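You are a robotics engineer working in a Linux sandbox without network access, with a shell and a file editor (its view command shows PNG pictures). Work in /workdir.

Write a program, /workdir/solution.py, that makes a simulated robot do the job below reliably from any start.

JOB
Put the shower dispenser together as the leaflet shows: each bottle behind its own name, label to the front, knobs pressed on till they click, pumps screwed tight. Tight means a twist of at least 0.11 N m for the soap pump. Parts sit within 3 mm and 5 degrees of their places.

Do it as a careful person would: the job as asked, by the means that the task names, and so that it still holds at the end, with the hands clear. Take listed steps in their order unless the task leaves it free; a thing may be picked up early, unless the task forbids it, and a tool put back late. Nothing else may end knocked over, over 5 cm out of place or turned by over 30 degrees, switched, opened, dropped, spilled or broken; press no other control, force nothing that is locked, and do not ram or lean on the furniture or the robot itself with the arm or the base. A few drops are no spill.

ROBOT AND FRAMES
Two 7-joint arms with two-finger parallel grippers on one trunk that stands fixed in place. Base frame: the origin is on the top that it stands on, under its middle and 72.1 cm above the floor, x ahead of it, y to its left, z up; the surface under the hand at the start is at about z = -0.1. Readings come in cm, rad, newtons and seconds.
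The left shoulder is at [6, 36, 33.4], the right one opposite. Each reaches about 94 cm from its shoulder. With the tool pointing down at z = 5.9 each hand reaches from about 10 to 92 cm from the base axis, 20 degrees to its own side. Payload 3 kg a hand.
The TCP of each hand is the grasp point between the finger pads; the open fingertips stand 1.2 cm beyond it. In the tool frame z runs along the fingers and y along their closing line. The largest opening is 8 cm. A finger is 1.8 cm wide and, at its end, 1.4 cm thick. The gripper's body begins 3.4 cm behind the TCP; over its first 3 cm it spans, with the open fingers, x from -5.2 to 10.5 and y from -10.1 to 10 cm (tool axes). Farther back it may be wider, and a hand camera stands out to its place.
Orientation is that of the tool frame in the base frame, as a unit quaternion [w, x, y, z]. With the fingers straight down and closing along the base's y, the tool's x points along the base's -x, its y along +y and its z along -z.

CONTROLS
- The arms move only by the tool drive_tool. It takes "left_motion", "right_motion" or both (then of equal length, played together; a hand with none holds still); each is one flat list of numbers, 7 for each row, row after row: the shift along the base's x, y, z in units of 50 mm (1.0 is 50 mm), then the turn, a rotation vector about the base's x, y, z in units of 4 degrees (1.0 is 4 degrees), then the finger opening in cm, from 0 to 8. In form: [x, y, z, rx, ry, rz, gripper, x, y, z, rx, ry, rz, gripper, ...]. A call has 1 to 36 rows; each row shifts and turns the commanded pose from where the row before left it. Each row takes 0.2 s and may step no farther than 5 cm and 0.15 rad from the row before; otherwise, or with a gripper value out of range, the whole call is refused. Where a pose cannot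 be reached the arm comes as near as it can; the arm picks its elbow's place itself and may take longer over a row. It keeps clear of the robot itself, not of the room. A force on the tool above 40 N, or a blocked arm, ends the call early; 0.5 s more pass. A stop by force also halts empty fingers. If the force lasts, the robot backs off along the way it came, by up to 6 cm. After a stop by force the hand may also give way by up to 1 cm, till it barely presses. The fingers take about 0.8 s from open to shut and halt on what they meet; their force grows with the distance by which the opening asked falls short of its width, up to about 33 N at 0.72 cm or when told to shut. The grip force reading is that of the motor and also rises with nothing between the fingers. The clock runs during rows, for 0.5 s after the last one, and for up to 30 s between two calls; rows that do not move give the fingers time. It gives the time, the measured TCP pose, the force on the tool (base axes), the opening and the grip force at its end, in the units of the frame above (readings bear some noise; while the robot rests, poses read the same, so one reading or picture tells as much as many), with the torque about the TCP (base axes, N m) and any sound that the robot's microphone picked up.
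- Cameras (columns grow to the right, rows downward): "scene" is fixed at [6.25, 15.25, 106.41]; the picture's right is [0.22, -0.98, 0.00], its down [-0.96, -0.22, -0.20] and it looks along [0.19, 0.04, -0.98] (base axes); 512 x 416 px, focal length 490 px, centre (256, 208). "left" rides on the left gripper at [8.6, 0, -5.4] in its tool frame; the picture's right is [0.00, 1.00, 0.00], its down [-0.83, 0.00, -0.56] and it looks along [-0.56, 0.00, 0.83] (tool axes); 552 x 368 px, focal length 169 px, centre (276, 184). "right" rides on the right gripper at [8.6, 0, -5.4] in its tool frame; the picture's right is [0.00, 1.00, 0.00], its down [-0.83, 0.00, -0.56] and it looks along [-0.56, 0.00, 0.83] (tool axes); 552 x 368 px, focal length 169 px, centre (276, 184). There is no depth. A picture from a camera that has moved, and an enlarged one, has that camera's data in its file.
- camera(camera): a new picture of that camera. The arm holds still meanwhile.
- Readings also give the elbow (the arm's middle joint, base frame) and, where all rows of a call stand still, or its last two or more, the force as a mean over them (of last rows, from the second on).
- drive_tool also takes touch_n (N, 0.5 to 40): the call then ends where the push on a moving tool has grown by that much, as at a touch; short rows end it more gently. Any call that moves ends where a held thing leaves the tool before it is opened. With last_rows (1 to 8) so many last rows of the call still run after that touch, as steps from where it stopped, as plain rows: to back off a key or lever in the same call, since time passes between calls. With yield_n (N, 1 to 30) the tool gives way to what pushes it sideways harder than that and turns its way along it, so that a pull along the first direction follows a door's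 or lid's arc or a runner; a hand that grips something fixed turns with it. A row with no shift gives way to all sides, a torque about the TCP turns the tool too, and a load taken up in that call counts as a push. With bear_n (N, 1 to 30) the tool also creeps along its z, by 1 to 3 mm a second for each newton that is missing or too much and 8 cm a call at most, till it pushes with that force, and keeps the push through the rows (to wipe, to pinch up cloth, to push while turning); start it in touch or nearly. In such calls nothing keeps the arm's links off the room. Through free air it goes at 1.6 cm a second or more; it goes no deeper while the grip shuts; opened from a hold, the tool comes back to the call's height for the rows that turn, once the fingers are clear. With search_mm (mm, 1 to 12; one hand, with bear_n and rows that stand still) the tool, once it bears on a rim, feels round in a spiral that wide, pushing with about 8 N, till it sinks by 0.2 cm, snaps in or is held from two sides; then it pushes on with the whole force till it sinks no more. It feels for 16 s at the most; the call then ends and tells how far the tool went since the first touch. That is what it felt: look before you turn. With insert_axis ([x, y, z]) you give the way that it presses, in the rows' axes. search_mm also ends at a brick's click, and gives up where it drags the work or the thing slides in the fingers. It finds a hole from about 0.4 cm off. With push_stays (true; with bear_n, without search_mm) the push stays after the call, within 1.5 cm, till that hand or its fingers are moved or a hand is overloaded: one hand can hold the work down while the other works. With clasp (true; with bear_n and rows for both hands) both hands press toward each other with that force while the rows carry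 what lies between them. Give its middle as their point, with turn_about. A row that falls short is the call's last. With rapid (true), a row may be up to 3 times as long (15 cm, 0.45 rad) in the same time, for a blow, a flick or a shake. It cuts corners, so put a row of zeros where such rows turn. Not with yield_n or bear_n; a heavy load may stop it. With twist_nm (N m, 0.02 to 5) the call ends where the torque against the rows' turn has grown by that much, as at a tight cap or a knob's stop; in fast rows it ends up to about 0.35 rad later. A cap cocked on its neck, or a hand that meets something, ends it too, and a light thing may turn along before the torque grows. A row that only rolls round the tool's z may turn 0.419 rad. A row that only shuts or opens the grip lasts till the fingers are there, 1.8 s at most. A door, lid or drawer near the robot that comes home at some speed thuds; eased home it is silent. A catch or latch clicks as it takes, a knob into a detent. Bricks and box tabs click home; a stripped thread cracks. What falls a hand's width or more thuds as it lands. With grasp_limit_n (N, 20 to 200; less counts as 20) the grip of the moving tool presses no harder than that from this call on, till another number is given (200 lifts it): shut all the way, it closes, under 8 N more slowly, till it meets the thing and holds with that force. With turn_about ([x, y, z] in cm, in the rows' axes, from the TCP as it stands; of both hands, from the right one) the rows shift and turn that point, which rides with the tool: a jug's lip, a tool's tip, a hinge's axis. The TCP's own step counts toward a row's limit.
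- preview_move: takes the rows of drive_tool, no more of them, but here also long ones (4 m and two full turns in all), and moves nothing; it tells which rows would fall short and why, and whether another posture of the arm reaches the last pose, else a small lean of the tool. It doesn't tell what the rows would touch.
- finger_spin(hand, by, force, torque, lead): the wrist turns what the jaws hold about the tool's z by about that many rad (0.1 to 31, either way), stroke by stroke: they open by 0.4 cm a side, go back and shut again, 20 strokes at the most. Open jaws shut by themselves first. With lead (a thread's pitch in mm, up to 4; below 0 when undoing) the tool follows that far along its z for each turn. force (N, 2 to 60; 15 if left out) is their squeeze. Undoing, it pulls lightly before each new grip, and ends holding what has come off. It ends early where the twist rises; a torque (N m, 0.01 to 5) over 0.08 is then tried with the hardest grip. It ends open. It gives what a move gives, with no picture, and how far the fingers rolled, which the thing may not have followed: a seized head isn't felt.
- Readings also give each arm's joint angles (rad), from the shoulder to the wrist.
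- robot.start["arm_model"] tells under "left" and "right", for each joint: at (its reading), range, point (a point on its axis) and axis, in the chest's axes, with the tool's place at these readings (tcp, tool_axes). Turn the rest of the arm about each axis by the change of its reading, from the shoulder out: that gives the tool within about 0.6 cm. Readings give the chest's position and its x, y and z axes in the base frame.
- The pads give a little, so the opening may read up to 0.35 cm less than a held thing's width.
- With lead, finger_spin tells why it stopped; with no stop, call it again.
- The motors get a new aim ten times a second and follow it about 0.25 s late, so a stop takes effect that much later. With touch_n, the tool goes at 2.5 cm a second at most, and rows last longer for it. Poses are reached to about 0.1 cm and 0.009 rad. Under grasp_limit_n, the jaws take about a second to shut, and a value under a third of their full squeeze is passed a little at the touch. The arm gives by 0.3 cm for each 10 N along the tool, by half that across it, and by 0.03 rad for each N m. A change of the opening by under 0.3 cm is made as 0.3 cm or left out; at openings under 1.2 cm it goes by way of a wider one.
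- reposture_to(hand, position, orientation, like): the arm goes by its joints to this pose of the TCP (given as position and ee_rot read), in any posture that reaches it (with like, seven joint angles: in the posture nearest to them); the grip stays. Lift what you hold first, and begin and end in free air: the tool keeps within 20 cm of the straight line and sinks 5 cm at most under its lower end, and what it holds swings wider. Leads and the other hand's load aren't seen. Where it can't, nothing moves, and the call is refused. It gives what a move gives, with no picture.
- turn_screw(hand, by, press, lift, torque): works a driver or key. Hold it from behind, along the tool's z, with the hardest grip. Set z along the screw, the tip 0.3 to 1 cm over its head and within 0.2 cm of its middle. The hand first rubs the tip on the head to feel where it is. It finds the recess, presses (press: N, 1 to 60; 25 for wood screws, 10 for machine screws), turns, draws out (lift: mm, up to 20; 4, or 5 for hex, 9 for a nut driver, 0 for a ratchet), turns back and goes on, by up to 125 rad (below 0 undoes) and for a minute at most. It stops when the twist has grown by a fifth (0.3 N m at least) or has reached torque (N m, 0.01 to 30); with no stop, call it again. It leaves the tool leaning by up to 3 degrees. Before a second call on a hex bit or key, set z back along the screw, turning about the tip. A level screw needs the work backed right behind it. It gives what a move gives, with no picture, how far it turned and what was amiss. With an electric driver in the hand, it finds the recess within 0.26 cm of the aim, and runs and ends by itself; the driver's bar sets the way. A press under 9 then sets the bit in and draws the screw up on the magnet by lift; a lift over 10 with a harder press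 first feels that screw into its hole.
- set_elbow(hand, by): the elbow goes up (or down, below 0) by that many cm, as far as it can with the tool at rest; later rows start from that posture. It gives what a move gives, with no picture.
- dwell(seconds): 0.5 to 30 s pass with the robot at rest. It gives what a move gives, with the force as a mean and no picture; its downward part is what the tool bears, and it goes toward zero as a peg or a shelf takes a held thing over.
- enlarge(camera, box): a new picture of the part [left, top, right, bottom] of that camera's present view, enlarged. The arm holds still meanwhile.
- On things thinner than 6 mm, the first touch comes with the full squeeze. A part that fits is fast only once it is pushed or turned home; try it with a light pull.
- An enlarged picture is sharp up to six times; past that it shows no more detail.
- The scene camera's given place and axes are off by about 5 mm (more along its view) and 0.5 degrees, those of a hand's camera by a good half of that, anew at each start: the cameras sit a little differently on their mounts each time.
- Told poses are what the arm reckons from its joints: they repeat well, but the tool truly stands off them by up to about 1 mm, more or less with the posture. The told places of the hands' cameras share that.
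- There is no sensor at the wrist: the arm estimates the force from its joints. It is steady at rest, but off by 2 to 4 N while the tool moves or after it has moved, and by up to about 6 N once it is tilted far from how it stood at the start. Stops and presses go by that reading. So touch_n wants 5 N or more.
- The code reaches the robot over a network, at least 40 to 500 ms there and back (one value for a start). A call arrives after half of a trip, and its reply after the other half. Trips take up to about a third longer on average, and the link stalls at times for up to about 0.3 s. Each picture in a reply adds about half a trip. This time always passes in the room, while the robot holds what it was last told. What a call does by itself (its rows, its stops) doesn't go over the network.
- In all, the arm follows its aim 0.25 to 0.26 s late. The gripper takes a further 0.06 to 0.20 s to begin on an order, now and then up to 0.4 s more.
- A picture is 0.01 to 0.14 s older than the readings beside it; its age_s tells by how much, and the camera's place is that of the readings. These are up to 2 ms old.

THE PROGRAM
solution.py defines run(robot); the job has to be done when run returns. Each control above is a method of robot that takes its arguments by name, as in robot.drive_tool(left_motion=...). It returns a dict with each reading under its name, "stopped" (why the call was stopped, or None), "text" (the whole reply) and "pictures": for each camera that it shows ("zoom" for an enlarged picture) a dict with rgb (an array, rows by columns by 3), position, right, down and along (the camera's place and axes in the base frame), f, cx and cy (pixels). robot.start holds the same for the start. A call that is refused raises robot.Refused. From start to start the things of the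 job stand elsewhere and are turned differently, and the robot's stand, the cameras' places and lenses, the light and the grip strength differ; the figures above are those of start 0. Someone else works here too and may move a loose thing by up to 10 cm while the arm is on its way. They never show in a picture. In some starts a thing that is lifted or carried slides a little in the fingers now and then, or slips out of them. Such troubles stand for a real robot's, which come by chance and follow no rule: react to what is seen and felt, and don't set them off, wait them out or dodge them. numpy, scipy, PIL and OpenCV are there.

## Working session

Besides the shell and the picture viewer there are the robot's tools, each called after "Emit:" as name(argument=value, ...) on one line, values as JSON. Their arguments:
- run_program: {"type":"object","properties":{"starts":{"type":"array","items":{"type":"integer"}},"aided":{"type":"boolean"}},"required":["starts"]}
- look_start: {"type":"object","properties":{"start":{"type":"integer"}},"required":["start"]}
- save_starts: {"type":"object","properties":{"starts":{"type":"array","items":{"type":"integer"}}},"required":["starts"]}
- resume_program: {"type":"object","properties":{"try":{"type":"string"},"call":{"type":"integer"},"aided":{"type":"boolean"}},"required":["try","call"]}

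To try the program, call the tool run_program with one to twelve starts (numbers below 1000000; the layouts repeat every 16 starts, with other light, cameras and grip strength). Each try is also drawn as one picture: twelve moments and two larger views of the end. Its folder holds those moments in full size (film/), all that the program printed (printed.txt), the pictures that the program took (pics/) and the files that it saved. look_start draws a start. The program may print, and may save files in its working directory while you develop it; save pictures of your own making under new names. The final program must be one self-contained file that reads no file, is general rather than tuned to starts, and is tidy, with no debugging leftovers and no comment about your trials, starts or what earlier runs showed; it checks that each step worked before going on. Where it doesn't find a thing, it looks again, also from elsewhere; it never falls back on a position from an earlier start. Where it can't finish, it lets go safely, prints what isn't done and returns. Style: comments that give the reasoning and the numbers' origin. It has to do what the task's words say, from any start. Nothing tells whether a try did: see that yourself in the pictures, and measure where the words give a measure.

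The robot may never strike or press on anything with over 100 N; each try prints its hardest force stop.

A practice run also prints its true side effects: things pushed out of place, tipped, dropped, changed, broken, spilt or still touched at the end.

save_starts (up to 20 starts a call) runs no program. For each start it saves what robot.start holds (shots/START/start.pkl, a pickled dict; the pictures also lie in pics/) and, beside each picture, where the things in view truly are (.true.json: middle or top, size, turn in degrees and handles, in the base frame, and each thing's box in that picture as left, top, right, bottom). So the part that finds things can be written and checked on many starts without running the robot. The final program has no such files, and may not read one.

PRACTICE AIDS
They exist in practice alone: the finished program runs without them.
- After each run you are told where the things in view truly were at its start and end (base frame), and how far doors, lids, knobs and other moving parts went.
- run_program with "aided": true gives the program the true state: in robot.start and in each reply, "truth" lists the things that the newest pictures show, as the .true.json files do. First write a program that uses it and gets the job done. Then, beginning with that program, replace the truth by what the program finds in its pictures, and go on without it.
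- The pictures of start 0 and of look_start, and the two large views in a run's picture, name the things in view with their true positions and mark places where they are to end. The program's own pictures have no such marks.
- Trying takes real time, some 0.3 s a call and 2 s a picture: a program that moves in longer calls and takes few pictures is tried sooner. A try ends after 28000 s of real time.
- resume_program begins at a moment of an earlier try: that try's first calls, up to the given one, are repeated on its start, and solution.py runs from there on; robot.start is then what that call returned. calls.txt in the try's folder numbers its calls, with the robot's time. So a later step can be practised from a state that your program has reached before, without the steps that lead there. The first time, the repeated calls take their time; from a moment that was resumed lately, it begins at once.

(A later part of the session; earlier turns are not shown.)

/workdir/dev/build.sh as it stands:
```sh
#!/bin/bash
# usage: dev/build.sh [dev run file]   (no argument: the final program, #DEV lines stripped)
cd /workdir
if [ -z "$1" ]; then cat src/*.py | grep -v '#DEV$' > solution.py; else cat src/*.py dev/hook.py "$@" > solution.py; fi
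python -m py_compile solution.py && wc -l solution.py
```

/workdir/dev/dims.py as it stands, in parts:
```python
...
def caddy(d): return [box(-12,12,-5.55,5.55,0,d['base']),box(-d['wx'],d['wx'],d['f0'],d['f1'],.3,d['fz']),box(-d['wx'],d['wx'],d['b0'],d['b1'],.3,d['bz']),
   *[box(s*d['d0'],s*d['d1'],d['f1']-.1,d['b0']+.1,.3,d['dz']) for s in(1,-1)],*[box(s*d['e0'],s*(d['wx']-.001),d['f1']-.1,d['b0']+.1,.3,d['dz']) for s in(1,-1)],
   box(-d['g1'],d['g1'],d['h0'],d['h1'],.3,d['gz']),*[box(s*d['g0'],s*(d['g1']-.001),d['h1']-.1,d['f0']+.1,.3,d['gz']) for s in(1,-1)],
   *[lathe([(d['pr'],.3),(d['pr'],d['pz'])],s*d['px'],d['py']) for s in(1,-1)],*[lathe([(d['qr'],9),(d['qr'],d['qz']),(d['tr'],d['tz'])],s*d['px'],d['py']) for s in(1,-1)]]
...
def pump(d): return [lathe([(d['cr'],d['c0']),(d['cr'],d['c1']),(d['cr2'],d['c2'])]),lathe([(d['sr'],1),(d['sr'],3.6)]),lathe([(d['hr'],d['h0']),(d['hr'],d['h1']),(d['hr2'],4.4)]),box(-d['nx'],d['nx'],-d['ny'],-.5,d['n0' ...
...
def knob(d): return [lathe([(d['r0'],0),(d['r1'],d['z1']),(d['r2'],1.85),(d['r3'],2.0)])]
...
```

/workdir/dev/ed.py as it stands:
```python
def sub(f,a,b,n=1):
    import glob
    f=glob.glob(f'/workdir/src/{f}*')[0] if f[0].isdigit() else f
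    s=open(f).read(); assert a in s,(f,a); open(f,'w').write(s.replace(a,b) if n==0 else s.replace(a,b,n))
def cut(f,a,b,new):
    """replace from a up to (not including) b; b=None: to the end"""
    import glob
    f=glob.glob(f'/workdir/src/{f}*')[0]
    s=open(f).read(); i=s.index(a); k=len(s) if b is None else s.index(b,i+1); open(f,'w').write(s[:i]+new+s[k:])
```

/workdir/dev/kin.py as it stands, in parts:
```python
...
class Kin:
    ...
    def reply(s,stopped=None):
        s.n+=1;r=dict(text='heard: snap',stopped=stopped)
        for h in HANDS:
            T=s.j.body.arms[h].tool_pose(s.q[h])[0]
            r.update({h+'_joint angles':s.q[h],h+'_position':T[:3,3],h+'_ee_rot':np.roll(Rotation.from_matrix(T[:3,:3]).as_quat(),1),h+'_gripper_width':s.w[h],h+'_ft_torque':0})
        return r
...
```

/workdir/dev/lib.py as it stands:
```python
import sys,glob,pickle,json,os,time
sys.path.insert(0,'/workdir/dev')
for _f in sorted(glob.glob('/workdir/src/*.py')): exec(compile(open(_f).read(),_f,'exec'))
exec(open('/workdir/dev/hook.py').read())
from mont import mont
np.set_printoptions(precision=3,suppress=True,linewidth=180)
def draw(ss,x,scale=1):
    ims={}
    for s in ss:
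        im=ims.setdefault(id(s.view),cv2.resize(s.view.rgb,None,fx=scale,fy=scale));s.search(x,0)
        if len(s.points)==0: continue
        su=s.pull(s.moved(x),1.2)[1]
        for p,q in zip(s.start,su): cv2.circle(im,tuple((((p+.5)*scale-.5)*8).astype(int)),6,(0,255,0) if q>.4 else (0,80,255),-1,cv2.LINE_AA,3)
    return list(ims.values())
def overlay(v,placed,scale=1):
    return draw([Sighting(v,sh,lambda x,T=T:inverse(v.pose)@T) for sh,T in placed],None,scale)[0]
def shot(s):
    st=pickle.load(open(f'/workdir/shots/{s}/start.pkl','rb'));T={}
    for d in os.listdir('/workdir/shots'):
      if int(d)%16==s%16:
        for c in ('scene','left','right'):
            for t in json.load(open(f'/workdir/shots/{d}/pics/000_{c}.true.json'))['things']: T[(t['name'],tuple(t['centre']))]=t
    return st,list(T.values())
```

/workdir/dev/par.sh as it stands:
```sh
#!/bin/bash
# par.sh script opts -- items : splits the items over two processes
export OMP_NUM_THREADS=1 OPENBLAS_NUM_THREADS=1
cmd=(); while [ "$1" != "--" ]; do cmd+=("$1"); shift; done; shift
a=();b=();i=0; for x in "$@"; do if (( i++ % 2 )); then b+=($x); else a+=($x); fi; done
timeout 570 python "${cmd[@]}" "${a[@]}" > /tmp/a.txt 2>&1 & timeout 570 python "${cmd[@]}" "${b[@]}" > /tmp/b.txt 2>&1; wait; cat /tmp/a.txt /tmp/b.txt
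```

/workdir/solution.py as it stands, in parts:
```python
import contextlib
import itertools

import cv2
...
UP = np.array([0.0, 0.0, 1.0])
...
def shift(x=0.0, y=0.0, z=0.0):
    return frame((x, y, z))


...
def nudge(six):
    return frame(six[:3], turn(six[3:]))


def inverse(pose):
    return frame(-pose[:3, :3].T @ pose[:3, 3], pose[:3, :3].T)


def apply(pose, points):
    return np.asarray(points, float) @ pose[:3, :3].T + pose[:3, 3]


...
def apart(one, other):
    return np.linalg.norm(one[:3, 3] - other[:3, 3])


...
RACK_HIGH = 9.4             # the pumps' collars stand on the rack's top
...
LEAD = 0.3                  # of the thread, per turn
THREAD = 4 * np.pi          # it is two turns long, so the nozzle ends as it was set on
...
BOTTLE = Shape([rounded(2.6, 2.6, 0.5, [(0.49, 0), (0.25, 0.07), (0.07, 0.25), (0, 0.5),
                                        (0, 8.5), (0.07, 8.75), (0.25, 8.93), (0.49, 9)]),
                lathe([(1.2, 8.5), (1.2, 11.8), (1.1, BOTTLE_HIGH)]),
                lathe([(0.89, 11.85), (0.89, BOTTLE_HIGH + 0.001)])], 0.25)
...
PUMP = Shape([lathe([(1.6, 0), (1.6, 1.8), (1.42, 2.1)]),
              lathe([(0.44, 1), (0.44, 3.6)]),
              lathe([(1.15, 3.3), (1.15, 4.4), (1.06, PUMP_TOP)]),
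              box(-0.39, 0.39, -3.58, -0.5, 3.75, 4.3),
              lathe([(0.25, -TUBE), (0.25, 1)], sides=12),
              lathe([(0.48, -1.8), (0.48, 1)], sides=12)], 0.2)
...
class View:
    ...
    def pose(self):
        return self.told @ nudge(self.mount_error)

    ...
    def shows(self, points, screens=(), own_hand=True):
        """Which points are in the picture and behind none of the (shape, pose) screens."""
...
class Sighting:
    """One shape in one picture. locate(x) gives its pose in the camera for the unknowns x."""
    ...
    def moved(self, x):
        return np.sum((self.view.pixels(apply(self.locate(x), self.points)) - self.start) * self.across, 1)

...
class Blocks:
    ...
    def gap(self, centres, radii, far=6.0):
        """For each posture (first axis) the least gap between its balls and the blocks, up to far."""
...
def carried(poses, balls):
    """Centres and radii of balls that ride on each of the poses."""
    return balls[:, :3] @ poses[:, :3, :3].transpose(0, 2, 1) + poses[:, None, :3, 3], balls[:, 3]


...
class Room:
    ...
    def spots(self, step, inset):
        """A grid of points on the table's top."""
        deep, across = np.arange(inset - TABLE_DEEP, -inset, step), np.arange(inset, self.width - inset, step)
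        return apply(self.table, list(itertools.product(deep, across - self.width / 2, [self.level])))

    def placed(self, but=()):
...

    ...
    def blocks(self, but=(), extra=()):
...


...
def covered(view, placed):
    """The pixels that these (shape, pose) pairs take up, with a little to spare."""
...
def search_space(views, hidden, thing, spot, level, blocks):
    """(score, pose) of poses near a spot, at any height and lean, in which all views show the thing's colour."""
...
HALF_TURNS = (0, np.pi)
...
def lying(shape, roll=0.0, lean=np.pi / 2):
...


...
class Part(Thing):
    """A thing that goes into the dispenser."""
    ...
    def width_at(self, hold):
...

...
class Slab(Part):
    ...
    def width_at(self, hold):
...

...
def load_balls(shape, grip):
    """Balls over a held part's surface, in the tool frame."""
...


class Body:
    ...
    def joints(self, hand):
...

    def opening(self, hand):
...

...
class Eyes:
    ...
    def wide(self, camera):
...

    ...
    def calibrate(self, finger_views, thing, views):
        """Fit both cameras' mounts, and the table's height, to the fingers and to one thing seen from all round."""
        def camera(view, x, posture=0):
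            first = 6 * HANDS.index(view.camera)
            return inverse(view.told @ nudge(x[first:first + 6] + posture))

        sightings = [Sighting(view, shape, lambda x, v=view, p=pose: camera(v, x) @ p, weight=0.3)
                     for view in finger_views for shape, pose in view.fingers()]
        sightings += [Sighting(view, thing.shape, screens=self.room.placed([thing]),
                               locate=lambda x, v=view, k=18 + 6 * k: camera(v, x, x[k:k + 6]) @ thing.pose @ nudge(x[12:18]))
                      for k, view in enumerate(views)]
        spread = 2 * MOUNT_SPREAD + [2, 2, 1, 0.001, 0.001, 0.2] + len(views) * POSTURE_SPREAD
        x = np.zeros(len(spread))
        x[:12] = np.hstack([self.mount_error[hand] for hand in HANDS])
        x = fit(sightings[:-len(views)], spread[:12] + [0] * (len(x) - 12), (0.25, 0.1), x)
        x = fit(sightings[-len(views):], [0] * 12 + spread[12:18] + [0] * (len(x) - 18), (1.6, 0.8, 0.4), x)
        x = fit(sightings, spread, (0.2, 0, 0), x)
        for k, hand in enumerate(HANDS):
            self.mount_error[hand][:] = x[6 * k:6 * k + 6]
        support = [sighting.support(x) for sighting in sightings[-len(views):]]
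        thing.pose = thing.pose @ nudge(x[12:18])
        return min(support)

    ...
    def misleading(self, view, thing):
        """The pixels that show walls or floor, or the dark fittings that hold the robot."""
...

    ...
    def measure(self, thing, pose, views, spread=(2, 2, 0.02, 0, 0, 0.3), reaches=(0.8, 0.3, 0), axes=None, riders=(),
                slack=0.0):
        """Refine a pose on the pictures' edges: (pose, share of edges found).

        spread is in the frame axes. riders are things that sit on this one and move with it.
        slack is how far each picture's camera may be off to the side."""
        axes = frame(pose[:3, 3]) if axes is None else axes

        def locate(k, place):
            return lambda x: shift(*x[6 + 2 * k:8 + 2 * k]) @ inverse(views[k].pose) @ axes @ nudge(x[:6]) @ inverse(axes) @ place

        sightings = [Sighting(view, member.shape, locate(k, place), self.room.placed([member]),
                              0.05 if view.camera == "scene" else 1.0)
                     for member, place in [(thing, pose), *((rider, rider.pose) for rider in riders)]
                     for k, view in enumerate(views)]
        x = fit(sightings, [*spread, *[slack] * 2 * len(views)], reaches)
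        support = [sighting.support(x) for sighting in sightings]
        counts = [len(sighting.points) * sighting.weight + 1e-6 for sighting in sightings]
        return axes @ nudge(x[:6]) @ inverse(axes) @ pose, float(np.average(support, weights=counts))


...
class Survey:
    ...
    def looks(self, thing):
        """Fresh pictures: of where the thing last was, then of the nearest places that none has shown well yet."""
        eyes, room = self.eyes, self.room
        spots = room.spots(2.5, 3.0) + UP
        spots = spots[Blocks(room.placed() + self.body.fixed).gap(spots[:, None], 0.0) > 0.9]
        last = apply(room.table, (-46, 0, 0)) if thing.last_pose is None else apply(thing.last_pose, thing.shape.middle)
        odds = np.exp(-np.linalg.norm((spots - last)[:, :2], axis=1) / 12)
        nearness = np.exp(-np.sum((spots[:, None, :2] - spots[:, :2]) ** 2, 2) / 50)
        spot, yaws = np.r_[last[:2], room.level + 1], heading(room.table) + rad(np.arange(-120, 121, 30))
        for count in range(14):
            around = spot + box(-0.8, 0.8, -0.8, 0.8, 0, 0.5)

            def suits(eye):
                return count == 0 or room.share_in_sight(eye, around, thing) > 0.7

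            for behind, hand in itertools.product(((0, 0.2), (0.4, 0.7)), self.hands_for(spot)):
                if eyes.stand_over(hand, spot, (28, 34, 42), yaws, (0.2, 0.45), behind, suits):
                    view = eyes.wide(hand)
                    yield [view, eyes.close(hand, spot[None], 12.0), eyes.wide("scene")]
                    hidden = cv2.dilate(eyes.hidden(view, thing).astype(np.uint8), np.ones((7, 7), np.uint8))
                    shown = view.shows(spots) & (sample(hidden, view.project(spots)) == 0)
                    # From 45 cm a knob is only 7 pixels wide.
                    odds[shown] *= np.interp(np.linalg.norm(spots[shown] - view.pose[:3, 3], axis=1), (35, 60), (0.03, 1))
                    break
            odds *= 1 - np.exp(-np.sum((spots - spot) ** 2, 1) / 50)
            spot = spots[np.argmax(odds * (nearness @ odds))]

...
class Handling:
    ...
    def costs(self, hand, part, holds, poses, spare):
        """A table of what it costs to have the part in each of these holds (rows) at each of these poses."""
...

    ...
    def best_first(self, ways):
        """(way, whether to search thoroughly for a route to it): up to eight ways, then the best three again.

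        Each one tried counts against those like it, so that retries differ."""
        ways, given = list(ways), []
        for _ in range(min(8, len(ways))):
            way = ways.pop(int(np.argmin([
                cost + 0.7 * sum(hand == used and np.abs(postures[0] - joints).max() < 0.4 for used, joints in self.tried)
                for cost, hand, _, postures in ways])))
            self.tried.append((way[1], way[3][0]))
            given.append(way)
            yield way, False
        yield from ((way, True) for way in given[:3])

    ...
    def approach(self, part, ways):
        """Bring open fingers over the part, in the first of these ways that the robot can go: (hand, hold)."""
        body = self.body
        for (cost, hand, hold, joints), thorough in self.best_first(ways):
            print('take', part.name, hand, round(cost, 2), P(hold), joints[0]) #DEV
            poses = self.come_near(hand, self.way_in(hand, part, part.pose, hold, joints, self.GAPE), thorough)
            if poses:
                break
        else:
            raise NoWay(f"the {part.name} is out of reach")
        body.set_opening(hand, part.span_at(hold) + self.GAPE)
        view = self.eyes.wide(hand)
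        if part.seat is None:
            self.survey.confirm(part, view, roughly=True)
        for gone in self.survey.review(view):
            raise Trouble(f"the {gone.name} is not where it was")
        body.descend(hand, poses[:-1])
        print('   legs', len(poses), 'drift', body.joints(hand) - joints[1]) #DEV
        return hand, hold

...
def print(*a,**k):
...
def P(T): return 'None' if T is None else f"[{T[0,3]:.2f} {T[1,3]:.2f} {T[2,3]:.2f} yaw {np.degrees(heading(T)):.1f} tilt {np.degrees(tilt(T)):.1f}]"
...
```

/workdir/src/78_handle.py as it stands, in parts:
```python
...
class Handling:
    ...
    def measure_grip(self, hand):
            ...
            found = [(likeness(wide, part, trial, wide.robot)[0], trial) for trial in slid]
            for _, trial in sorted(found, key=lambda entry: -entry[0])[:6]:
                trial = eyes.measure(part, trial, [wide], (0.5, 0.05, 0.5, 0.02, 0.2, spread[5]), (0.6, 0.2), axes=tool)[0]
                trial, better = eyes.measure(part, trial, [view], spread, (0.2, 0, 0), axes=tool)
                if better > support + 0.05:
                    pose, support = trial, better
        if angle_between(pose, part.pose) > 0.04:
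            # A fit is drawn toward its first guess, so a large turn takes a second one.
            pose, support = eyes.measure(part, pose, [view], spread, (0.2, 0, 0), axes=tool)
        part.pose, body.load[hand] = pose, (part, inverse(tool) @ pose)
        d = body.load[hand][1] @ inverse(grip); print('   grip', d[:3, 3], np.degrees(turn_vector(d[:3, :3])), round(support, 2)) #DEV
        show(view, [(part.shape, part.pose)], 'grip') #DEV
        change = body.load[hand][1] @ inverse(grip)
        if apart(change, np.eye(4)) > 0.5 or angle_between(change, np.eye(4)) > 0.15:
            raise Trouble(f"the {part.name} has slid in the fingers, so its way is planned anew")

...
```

```bash
cd /workdir; dev/build.sh; python -m pyflakes solution.py 2>&1 | head; python -m pycodestyle --version 2>&1 | head -1; for f in src/*.py; do grep -vn '#DEV$' $f | awk -v f=$f '{n=$0; sub(/^[0-9]+:/,"",n); if (length(n)>120) print f":"$0}'; done; python - <<'EOF'
import ast,re,collections
src=open('/workdir/solution.py').read()
t=ast.parse(src)
words=collections.Counter(re.findall(r'[A-Za-z_]\w*',re.sub(r'#.*','',re.sub(r'""".*?"""','',src,flags=re.S))))
for n in ast.walk(t):
    names=[]
    if isinstance(n,(ast.FunctionDef,ast.ClassDef)): names=[n.name]
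    elif isinstance(n,ast.Name) and isinstance(n.ctx,ast.Store): names=[n.id]
    elif isinstance(n,ast.Attribute) and isinstance(n.ctx,ast.Store): names=[n.attr]
    for x in names:
        if words[x]<2: print('unused',x,n.lineno)
for fn in ast.walk(t):
    if isinstance(fn,ast.FunctionDef):
        loads={n.id for n in ast.walk(fn) if isinstance(n,ast.Name) and isinstance(n.ctx,ast.Load)}
        stores={n.id for n in ast.walk(fn) if isinstance(n,ast.Name) and isinstance(n.ctx,ast.Store)}|{a.arg for a in fn.args.args}
        u=stores-loads-{'_','self'}
        if u: print(fn.name,u)
EOF
```

```text
2762 solution.py
python3.13: No module named pyflakes
python3.13: No module named pycodestyle
src/45_room.py:102:        return [(thing.shape, thing.pose) for thing in self.things if thing.pose is not None and thing.name not in names]
src/50_find.py:193:    inner = np.vstack([random.dirichlet(np.full(len(solid), 1 / len(solid)), 64 // len(solids)) @ solid for solid in solids])
src/50_find.py:201:    for tries, step, keep in ((1, 1, 400), (30, 0.8, 250), (30, 0.6, 150), (40, 0.4, 100), (60, 0.3, 80), (60, 0.15, 80)):
src/55_kit.py:183:        self.pumps = [Part(f"{nth} pump", PUMP, "dark", [shift(z=RACK_HIGH), *(lying(PUMP, roll) for roll in HALF_TURNS)],
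src/60_body.py:65:                if self.opening(hand) < 0.5 * part.width_at(inverse(grip)) or "left the tool" in (reply["stopped"] or ""):
src/70_eyes.py:98:                               locate=lambda x, v=view, k=18 + 6 * k: camera(v, x, x[k:k + 6]) @ thing.pose @ nudge(x[12:18]))
src/70_eyes.py:150:        alike = [(other.shape, other.pose) for other in self.room.things if other is not thing and other.pose is not None
src/70_eyes.py:154:        found = search_space(views, hidden, thing, apply(guess, thing.shape.middle), self.room.level, self.room.blocks([thing]))
src/70_eyes.py:181:            return lambda x: shift(*x[6 + 2 * k:8 + 2 * k]) @ inverse(views[k].pose) @ axes @ nudge(x[:6]) @ inverse(axes) @ place
src/75_survey.py:85:                    odds[shown] *= np.interp(np.linalg.norm(spots[shown] - view.pose[:3, 3], axis=1), (35, 60), (0.03, 1))
src/75_survey.py:324:        moved, better = eyes.measure(caddy, caddy.pose, views, (2, 2, 0.03, 0, 0, 0.2), (1.8, 0.9, 0.4, 0), riders=riders)
src/75_survey.py:334:        """A close picture of a part in the caddy: best from the front, but a pump from the side, where its nozzle shows."""
src/78_handle.py:13:        self.survey, self.kit, self.eyes, self.body, self.room = survey, survey.kit, survey.eyes, survey.body, survey.room
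src/78_handle.py:77:        gaps = blocks.gap(*carried(poses.reshape(-1, 4, 4), load_balls(part.shape, np.eye(4))), 8.0).reshape(len(spots), -1)
src/78_handle.py:85:            if len(chosen) < 5 and gaps[k].max() > 2 and all(np.linalg.norm(spots[k] - spots[other]) > 9 for other in chosen):
src/78_handle.py:101:                costs += list((onward[best, None] + self.costs(taker, part, holds[best], spots, self.GAPE)).min(0, initial=20))
src/78_handle.py:117:                cost + 0.7 * sum(hand == used and np.abs(postures[0] - joints).max() < 0.4 for used, joints in self.tried)
src/78_handle.py:214:                trial = eyes.measure(part, trial, [wide], (0.5, 0.05, 0.5, 0.02, 0.2, spread[5]), (0.6, 0.2), axes=tool)[0]
src/79_fit.py:14:        """Put the load in its place, make it fast if it is a knob or a pump, and let go. False if it can't get there."""
src/79_fit.py:204:            stopped = body.step(hand, -UP * LEAD * angle / (2 * np.pi), -angle * UP, rate=0.3 if last or end > THREAD else 0.74,
src/79_fit.py:205:                                twist_nm=0.8 if last else 0.5, turn_about=(pump.pose - before)[:3, 3].tolist(), **push)["stopped"]
src/80_job.py:57:        knobs = sorted((knob for knob in self.kit.knobs if knob.clicked), key=lambda knob: apart(knob.seat, latest.seat))
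unused __getitem__ 631
approach {'cost'}
```

```bash
cd /workdir/dev && python - <<'EOF'
from ed import *
sub('10','''import contextlib
import itertools
''','''"""Put the shower dispenser together: drip dish, three bottles, locking bar, two knobs, three pumps.

The hand cameras are first calibrated on their own fingers and on the caddy. Each part is then found by its colour,
measured by fitting its shape to the picture's edges, gripped, measured again in the fingers, let down into its seat
until it touches, and looked at once more. A step that fails raises Trouble; the job then looks for whatever has been
moved or has fallen, and tries again.

Lengths are in cm, angles in rad and forces in N. The file reads from the tools up: poses and shapes, pictures, arm
kinematics, finding, moving, handling, fitting, and last the job itself.
"""

import contextlib
import itertools
''')
sub('45','''        return [(thing.shape, thing.pose) for thing in self.things if thing.pose is not None and thing.name not in names]
''','''        return [(thing.shape, thing.pose) for thing in self.things
                if thing.pose is not None and thing.name not in names]
''')
sub('50','''64 // len(solids)) @ solid for solid in solids])''','''64 // len(solids)) @ solid
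                       for solid in solids])''')
sub('50','''    for tries, step, keep in ((1, 1, 400), (30, 0.8, 250), (30, 0.6, 150), (40, 0.4, 100), (60, 0.3, 80), (60, 0.15, 80)):
''','''    rounds = (1, 1, 400), (30, 0.8, 250), (30, 0.6, 150), (40, 0.4, 100), (60, 0.3, 80), (60, 0.15, 80)
    for tries, step, keep in rounds:
''')
sub('55','''        self.pumps = [Part(f"{nth} pump", PUMP, "dark", [shift(z=RACK_HIGH), *(lying(PUMP, roll) for roll in HALF_TURNS)],
                           2 * np.pi, 2.3,
''','''        self.pumps = [Part(f"{nth} pump", PUMP, "dark",
                           [shift(z=RACK_HIGH), *(lying(PUMP, roll) for roll in HALF_TURNS)], 2 * np.pi, 2.3,
''')
sub('60','''                if self.opening(hand) < 0.5 * part.width_at(inverse(grip)) or "left the tool" in (reply["stopped"] or ""):
''','''                empty = self.opening(hand) < 0.5 * part.width_at(inverse(grip))
                if empty or "left the tool" in (reply["stopped"] or ""):
''')
sub('70','''        sightings += [Sighting(view, thing.shape, screens=self.room.placed([thing]),
                               locate=lambda x, v=view, k=18 + 6 * k: camera(v, x, x[k:k + 6]) @ thing.pose @ nudge(x[12:18]))
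                      for k, view in enumerate(views)]
        spread =''','''        sightings += [Sighting(view, thing.shape, locate(view, 18 + 6 * k), self.room.placed([thing]))
                      for k, view in enumerate(views)]
        # The unknowns: six for each mount, six for the thing, and six for each picture of it.
        spread =''')
sub('70','''            return inverse(view.told @ nudge(x[first:first + 6] + posture))

''','''            return inverse(view.told @ nudge(x[first:first + 6] + posture))

        def locate(view, first):
            return lambda x: camera(view, x, x[first:first + 6]) @ thing.pose @ nudge(x[12:18])

''')
sub('70','''        alike = [(other.shape, other.pose) for other in self.room.things if other is not thing and other.pose is not None
                 and (other.colour in (thing.colour, "print") or (other.shape is BOTTLE and thing.colour == "pale"))]
        hidden = [view.robot | self.misleading(view, thing) | covered(view, alike)
                  | (covered(view, self.room.placed([thing])) & (view.colours[thing.colour] < 0.4)) for view in views]
        found = search_space(views, hidden, thing, apply(guess, thing.shape.middle), self.room.level, self.room.blocks([thing]))
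''','''        room = self.room
        alike = [(other.shape, other.pose) for other in room.things if other is not thing and other.pose is not None
                 and (other.colour in (thing.colour, "print") or (other.shape is BOTTLE and thing.colour == "pale"))]
        hidden = [view.robot | self.misleading(view, thing) | covered(view, alike)
                  | (covered(view, room.placed([thing])) & (view.colours[thing.colour] < 0.4)) for view in views]
        found = search_space(views, hidden, thing, apply(guess, thing.shape.middle), room.level, room.blocks([thing]))
''')
sub('70','''        def locate(k, place):
            return lambda x: shift(*x[6 + 2 * k:8 + 2 * k]) @ inverse(views[k].pose) @ axes @ nudge(x[:6]) @ inverse(axes) @ place
''','''        def moved(x):
            return axes @ nudge(x[:6]) @ inverse(axes)

        def locate(k, place):
            return lambda x: shift(*x[6 + 2 * k:8 + 2 * k]) @ inverse(views[k].pose) @ moved(x) @ place
''')
sub('70','''        return axes @ nudge(x[:6]) @ inverse(axes) @ pose, float(''','''        return moved(x) @ pose, float(''')
sub('75','''                    # From 45 cm a knob is only 7 pixels wide.
                    odds[shown] *= np.interp(np.linalg.norm(spots[shown] - view.pose[:3, 3], axis=1), (35, 60), (0.03, 1))
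''','''                    ranges = np.linalg.norm(spots[shown] - view.pose[:3, 3], axis=1)
                    odds[shown] *= np.interp(ranges, (35, 60), (0.03, 1))   # from 45 cm a knob is only 7 pixels wide
''')
sub('75','''        moved, better = eyes.measure(caddy, caddy.pose, views, (2, 2, 0.03, 0, 0, 0.2), (1.8, 0.9, 0.4, 0), riders=riders)
''','''        moved, better = eyes.measure(caddy, caddy.pose, views, (2, 2, 0.03, 0, 0, 0.2), (1.8, 0.9, 0.4, 0),
                                     riders=riders)
''')
sub('75','''"""A close picture of a part in the caddy: best from the front, but a pump from the side, where its nozzle shows."""''',
'''"""A close picture of a part in the caddy: best from the front, but a pump from the side, for its nozzle."""''')
sub('78','''        self.survey, self.kit, self.eyes, self.body, self.room = survey, survey.kit, survey.eyes, survey.body, survey.room
''','''        self.survey, self.kit, self.eyes = survey, survey.kit, survey.eyes
        self.body, self.room = survey.body, survey.room
''')
sub('78','''        gaps = blocks.gap(*carried(poses.reshape(-1, 4, 4), load_balls(part.shape, np.eye(4))), 8.0).reshape(len(spots), -1)
''','''        balls = carried(poses.reshape(-1, 4, 4), load_balls(part.shape, np.eye(4)))
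        gaps = blocks.gap(*balls, 8.0).reshape(len(spots), -1)
''')
sub('78','''            if len(chosen) < 5 and gaps[k].max() > 2 and all(np.linalg.norm(spots[k] - spots[other]) > 9 for other in chosen):
''','''            if len(chosen) < 5 and gaps[k].max() > 2 and np.all(np.linalg.norm(spots[chosen] - spots[k], axis=1) > 9):
''')
sub('78','''                costs += list((onward[best, None] + self.costs(taker, part, holds[best], spots, self.GAPE)).min(0, initial=20))
''','''                totals = onward[best, None] + self.costs(taker, part, holds[best], spots, self.GAPE)
                costs += list(totals.min(0, initial=20))
''')
sub('78','''        ways, given = list(ways), []
        for _ in range(min(8, len(ways))):
            way = ways.pop(int(np.argmin([
                cost + 0.7 * sum(hand == used and np.abs(postures[0] - joints).max() < 0.4 for used, joints in self.tried)
                for cost, hand, _, postures in ways])))
''','''        def repeats(hand, posture):
            return sum(hand == used and np.abs(posture - joints).max() < 0.4 for used, joints in self.tried)

        ways, given = list(ways), []
        for _ in range(min(8, len(ways))):
            way = ways.pop(np.argmin([cost + 0.7 * repeats(hand, postures[0]) for cost, hand, _, postures in ways]))
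''')
sub('78','''        for (cost, hand, hold, joints), thorough in self.best_first(ways):
            print('take', part.name, hand, round(cost, 2), P(hold), joints[0]) #DEV''','''        for (_, hand, hold, joints), thorough in self.best_first(ways):
            print('take', part.name, hand, round(_, 2), P(hold), joints[0]) #DEV''')
sub('79','''"""Put the load in its place, make it fast if it is a knob or a pump, and let go. False if it can't get there."""''',
'''"""Seat the load, make it fast if it is a knob or a pump, and let go. False if it can't get there."""''')
sub('79','''            stopped = body.step(hand, -UP * LEAD * angle / (2 * np.pi), -angle * UP, rate=0.3 if last or end > THREAD else 0.74,
                                twist_nm=0.8 if last else 0.5, turn_about=(pump.pose - before)[:3, 3].tolist(), **push)["stopped"]
''','''            stopped = body.step(hand, -UP * LEAD * angle / (2 * np.pi), -angle * UP,
                                rate=0.3 if last or end > THREAD else 0.74, twist_nm=0.8 if last else 0.5,
                                turn_about=(pump.pose - before)[:3, 3].tolist(), **push)["stopped"]
''')
sub('80','''        knobs = sorted((knob for knob in self.kit.knobs if knob.clicked), key=lambda knob: apart(knob.seat, latest.seat))
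''','''        knobs = [knob for knob in self.kit.knobs if knob.clicked]
        knobs.sort(key=lambda knob: apart(knob.seat, latest.seat))
''')
EOF
cd /workdir; dev/build.sh; awk 'length>120' solution.py | head; grep -n "DEV\|print(" solution.py; cd dev; (time ./par.sh kin.py -- 0 5 9 12) 2>&1 | tail -20
```

```text
2791 solution.py
                trial = eyes.measure(part, trial, [wide], (0.5, 0.05, 0.5, 0.02, 0.2, spread[5]), (0.6, 0.2), axes=tool)[0]
2686:                print(f"{what}: {trouble}")
2710:        print("A knob has popped loose, so it is pressed on again.")
2789:            print(f"Stopped: {trouble}.")
2791:    print("Not done: " + ", ".join(missing) if missing else "The dispenser is put together.")
0 OK di r1.8 | bo l1.4 | bo l3.1 | bo l2.0 | ba l0.5 | kn r0.2 | kn r2.0 | pu r0.1 | pu r0.1 | pu l0.3 [293 calls 46 swings 19s]
9 OK di l2.1 | bo r2.3 n | bo r3.4 n r3.6 n l3.8 n l4.6 n l4.1 | bo l1.3 | ba r2.3 n r2.9 | kn r4.2 | kn r0.5 | pu l0.2 | pu l0.4 | pu r1.1 [325 calls 76 swings 60s]
5 OK di r3.7 n s0 l1.0 | bo l0.4 | bo l1.3 | bo l0.1 | ba l5.5 | kn l4.5 | kn r5.4 | pu r1.7 | pu r1.8 | pu r1.9 [329 calls 59 swings 48s]
12 OK di l4.2 s0 l0.7 | bo r0.2 | bo r0.4 | bo r0.1 | ba l0.2 | kn l0.1 | kn r2.7 | pu r0.2 | pu r0.2 | pu r0.5 [298 calls 40 swings 27s]

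real	1m21.799s
user	2m35.581s
sys	0m1.693s
```

```bash
cd /workdir/dev && python - <<'EOF'
from ed import *
sub('78','''                trial = eyes.measure(part, trial, [wide], (0.5, 0.05, 0.5, 0.02, 0.2, spread[5]), (0.6, 0.2), axes=tool)[0]
                trial, better = eyes.measure(part, trial, [view], spread, (0.2, 0, 0), axes=tool)
''','''                trial = eyes.measure(part, trial, [wide], (0.5, 0.05, 0.5, 0.02, 0.2, spread[5]), (0.6, 0.2), tool)[0]
                trial, better = eyes.measure(part, trial, [view], spread, (0.2, 0, 0), tool)
''')
sub('78','''            pose, support = eyes.measure(part, pose, [view], spread, (0.2, 0, 0), axes=tool)
''','''            pose = eyes.measure(part, pose, [view], spread, (0.2, 0, 0), tool)[0]
''')
EOF
cd /workdir; dev/build.sh; awk 'length>120' solution.py | wc -l; cp solution.py dev/final_v1.py; tail -15 solution.py
```

```text
2791 solution.py
0
                body.trail[hand].append(body.tool(hand))
                height = body.load[hand][0].corners()[:, 2].min() - self.room.level
                body.step(hand, -height * UP, touch_n=self.handling.TOUCH)
                body.release(hand)


def run(robot):
    job = Job(robot)
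    for stage in (job.work, job.put_down, job.let_go, job.clear_hands):
        try:
            stage()
        except Exception as trouble:     # whatever went wrong, the hands still have to let go and get clear
            print(f"Stopped: {trouble}.")
    missing = [part.name for part in job.kit.parts if not part.done]
    print("Not done: " + ", ".join(missing) if missing else "The dispenser is put together.")
```

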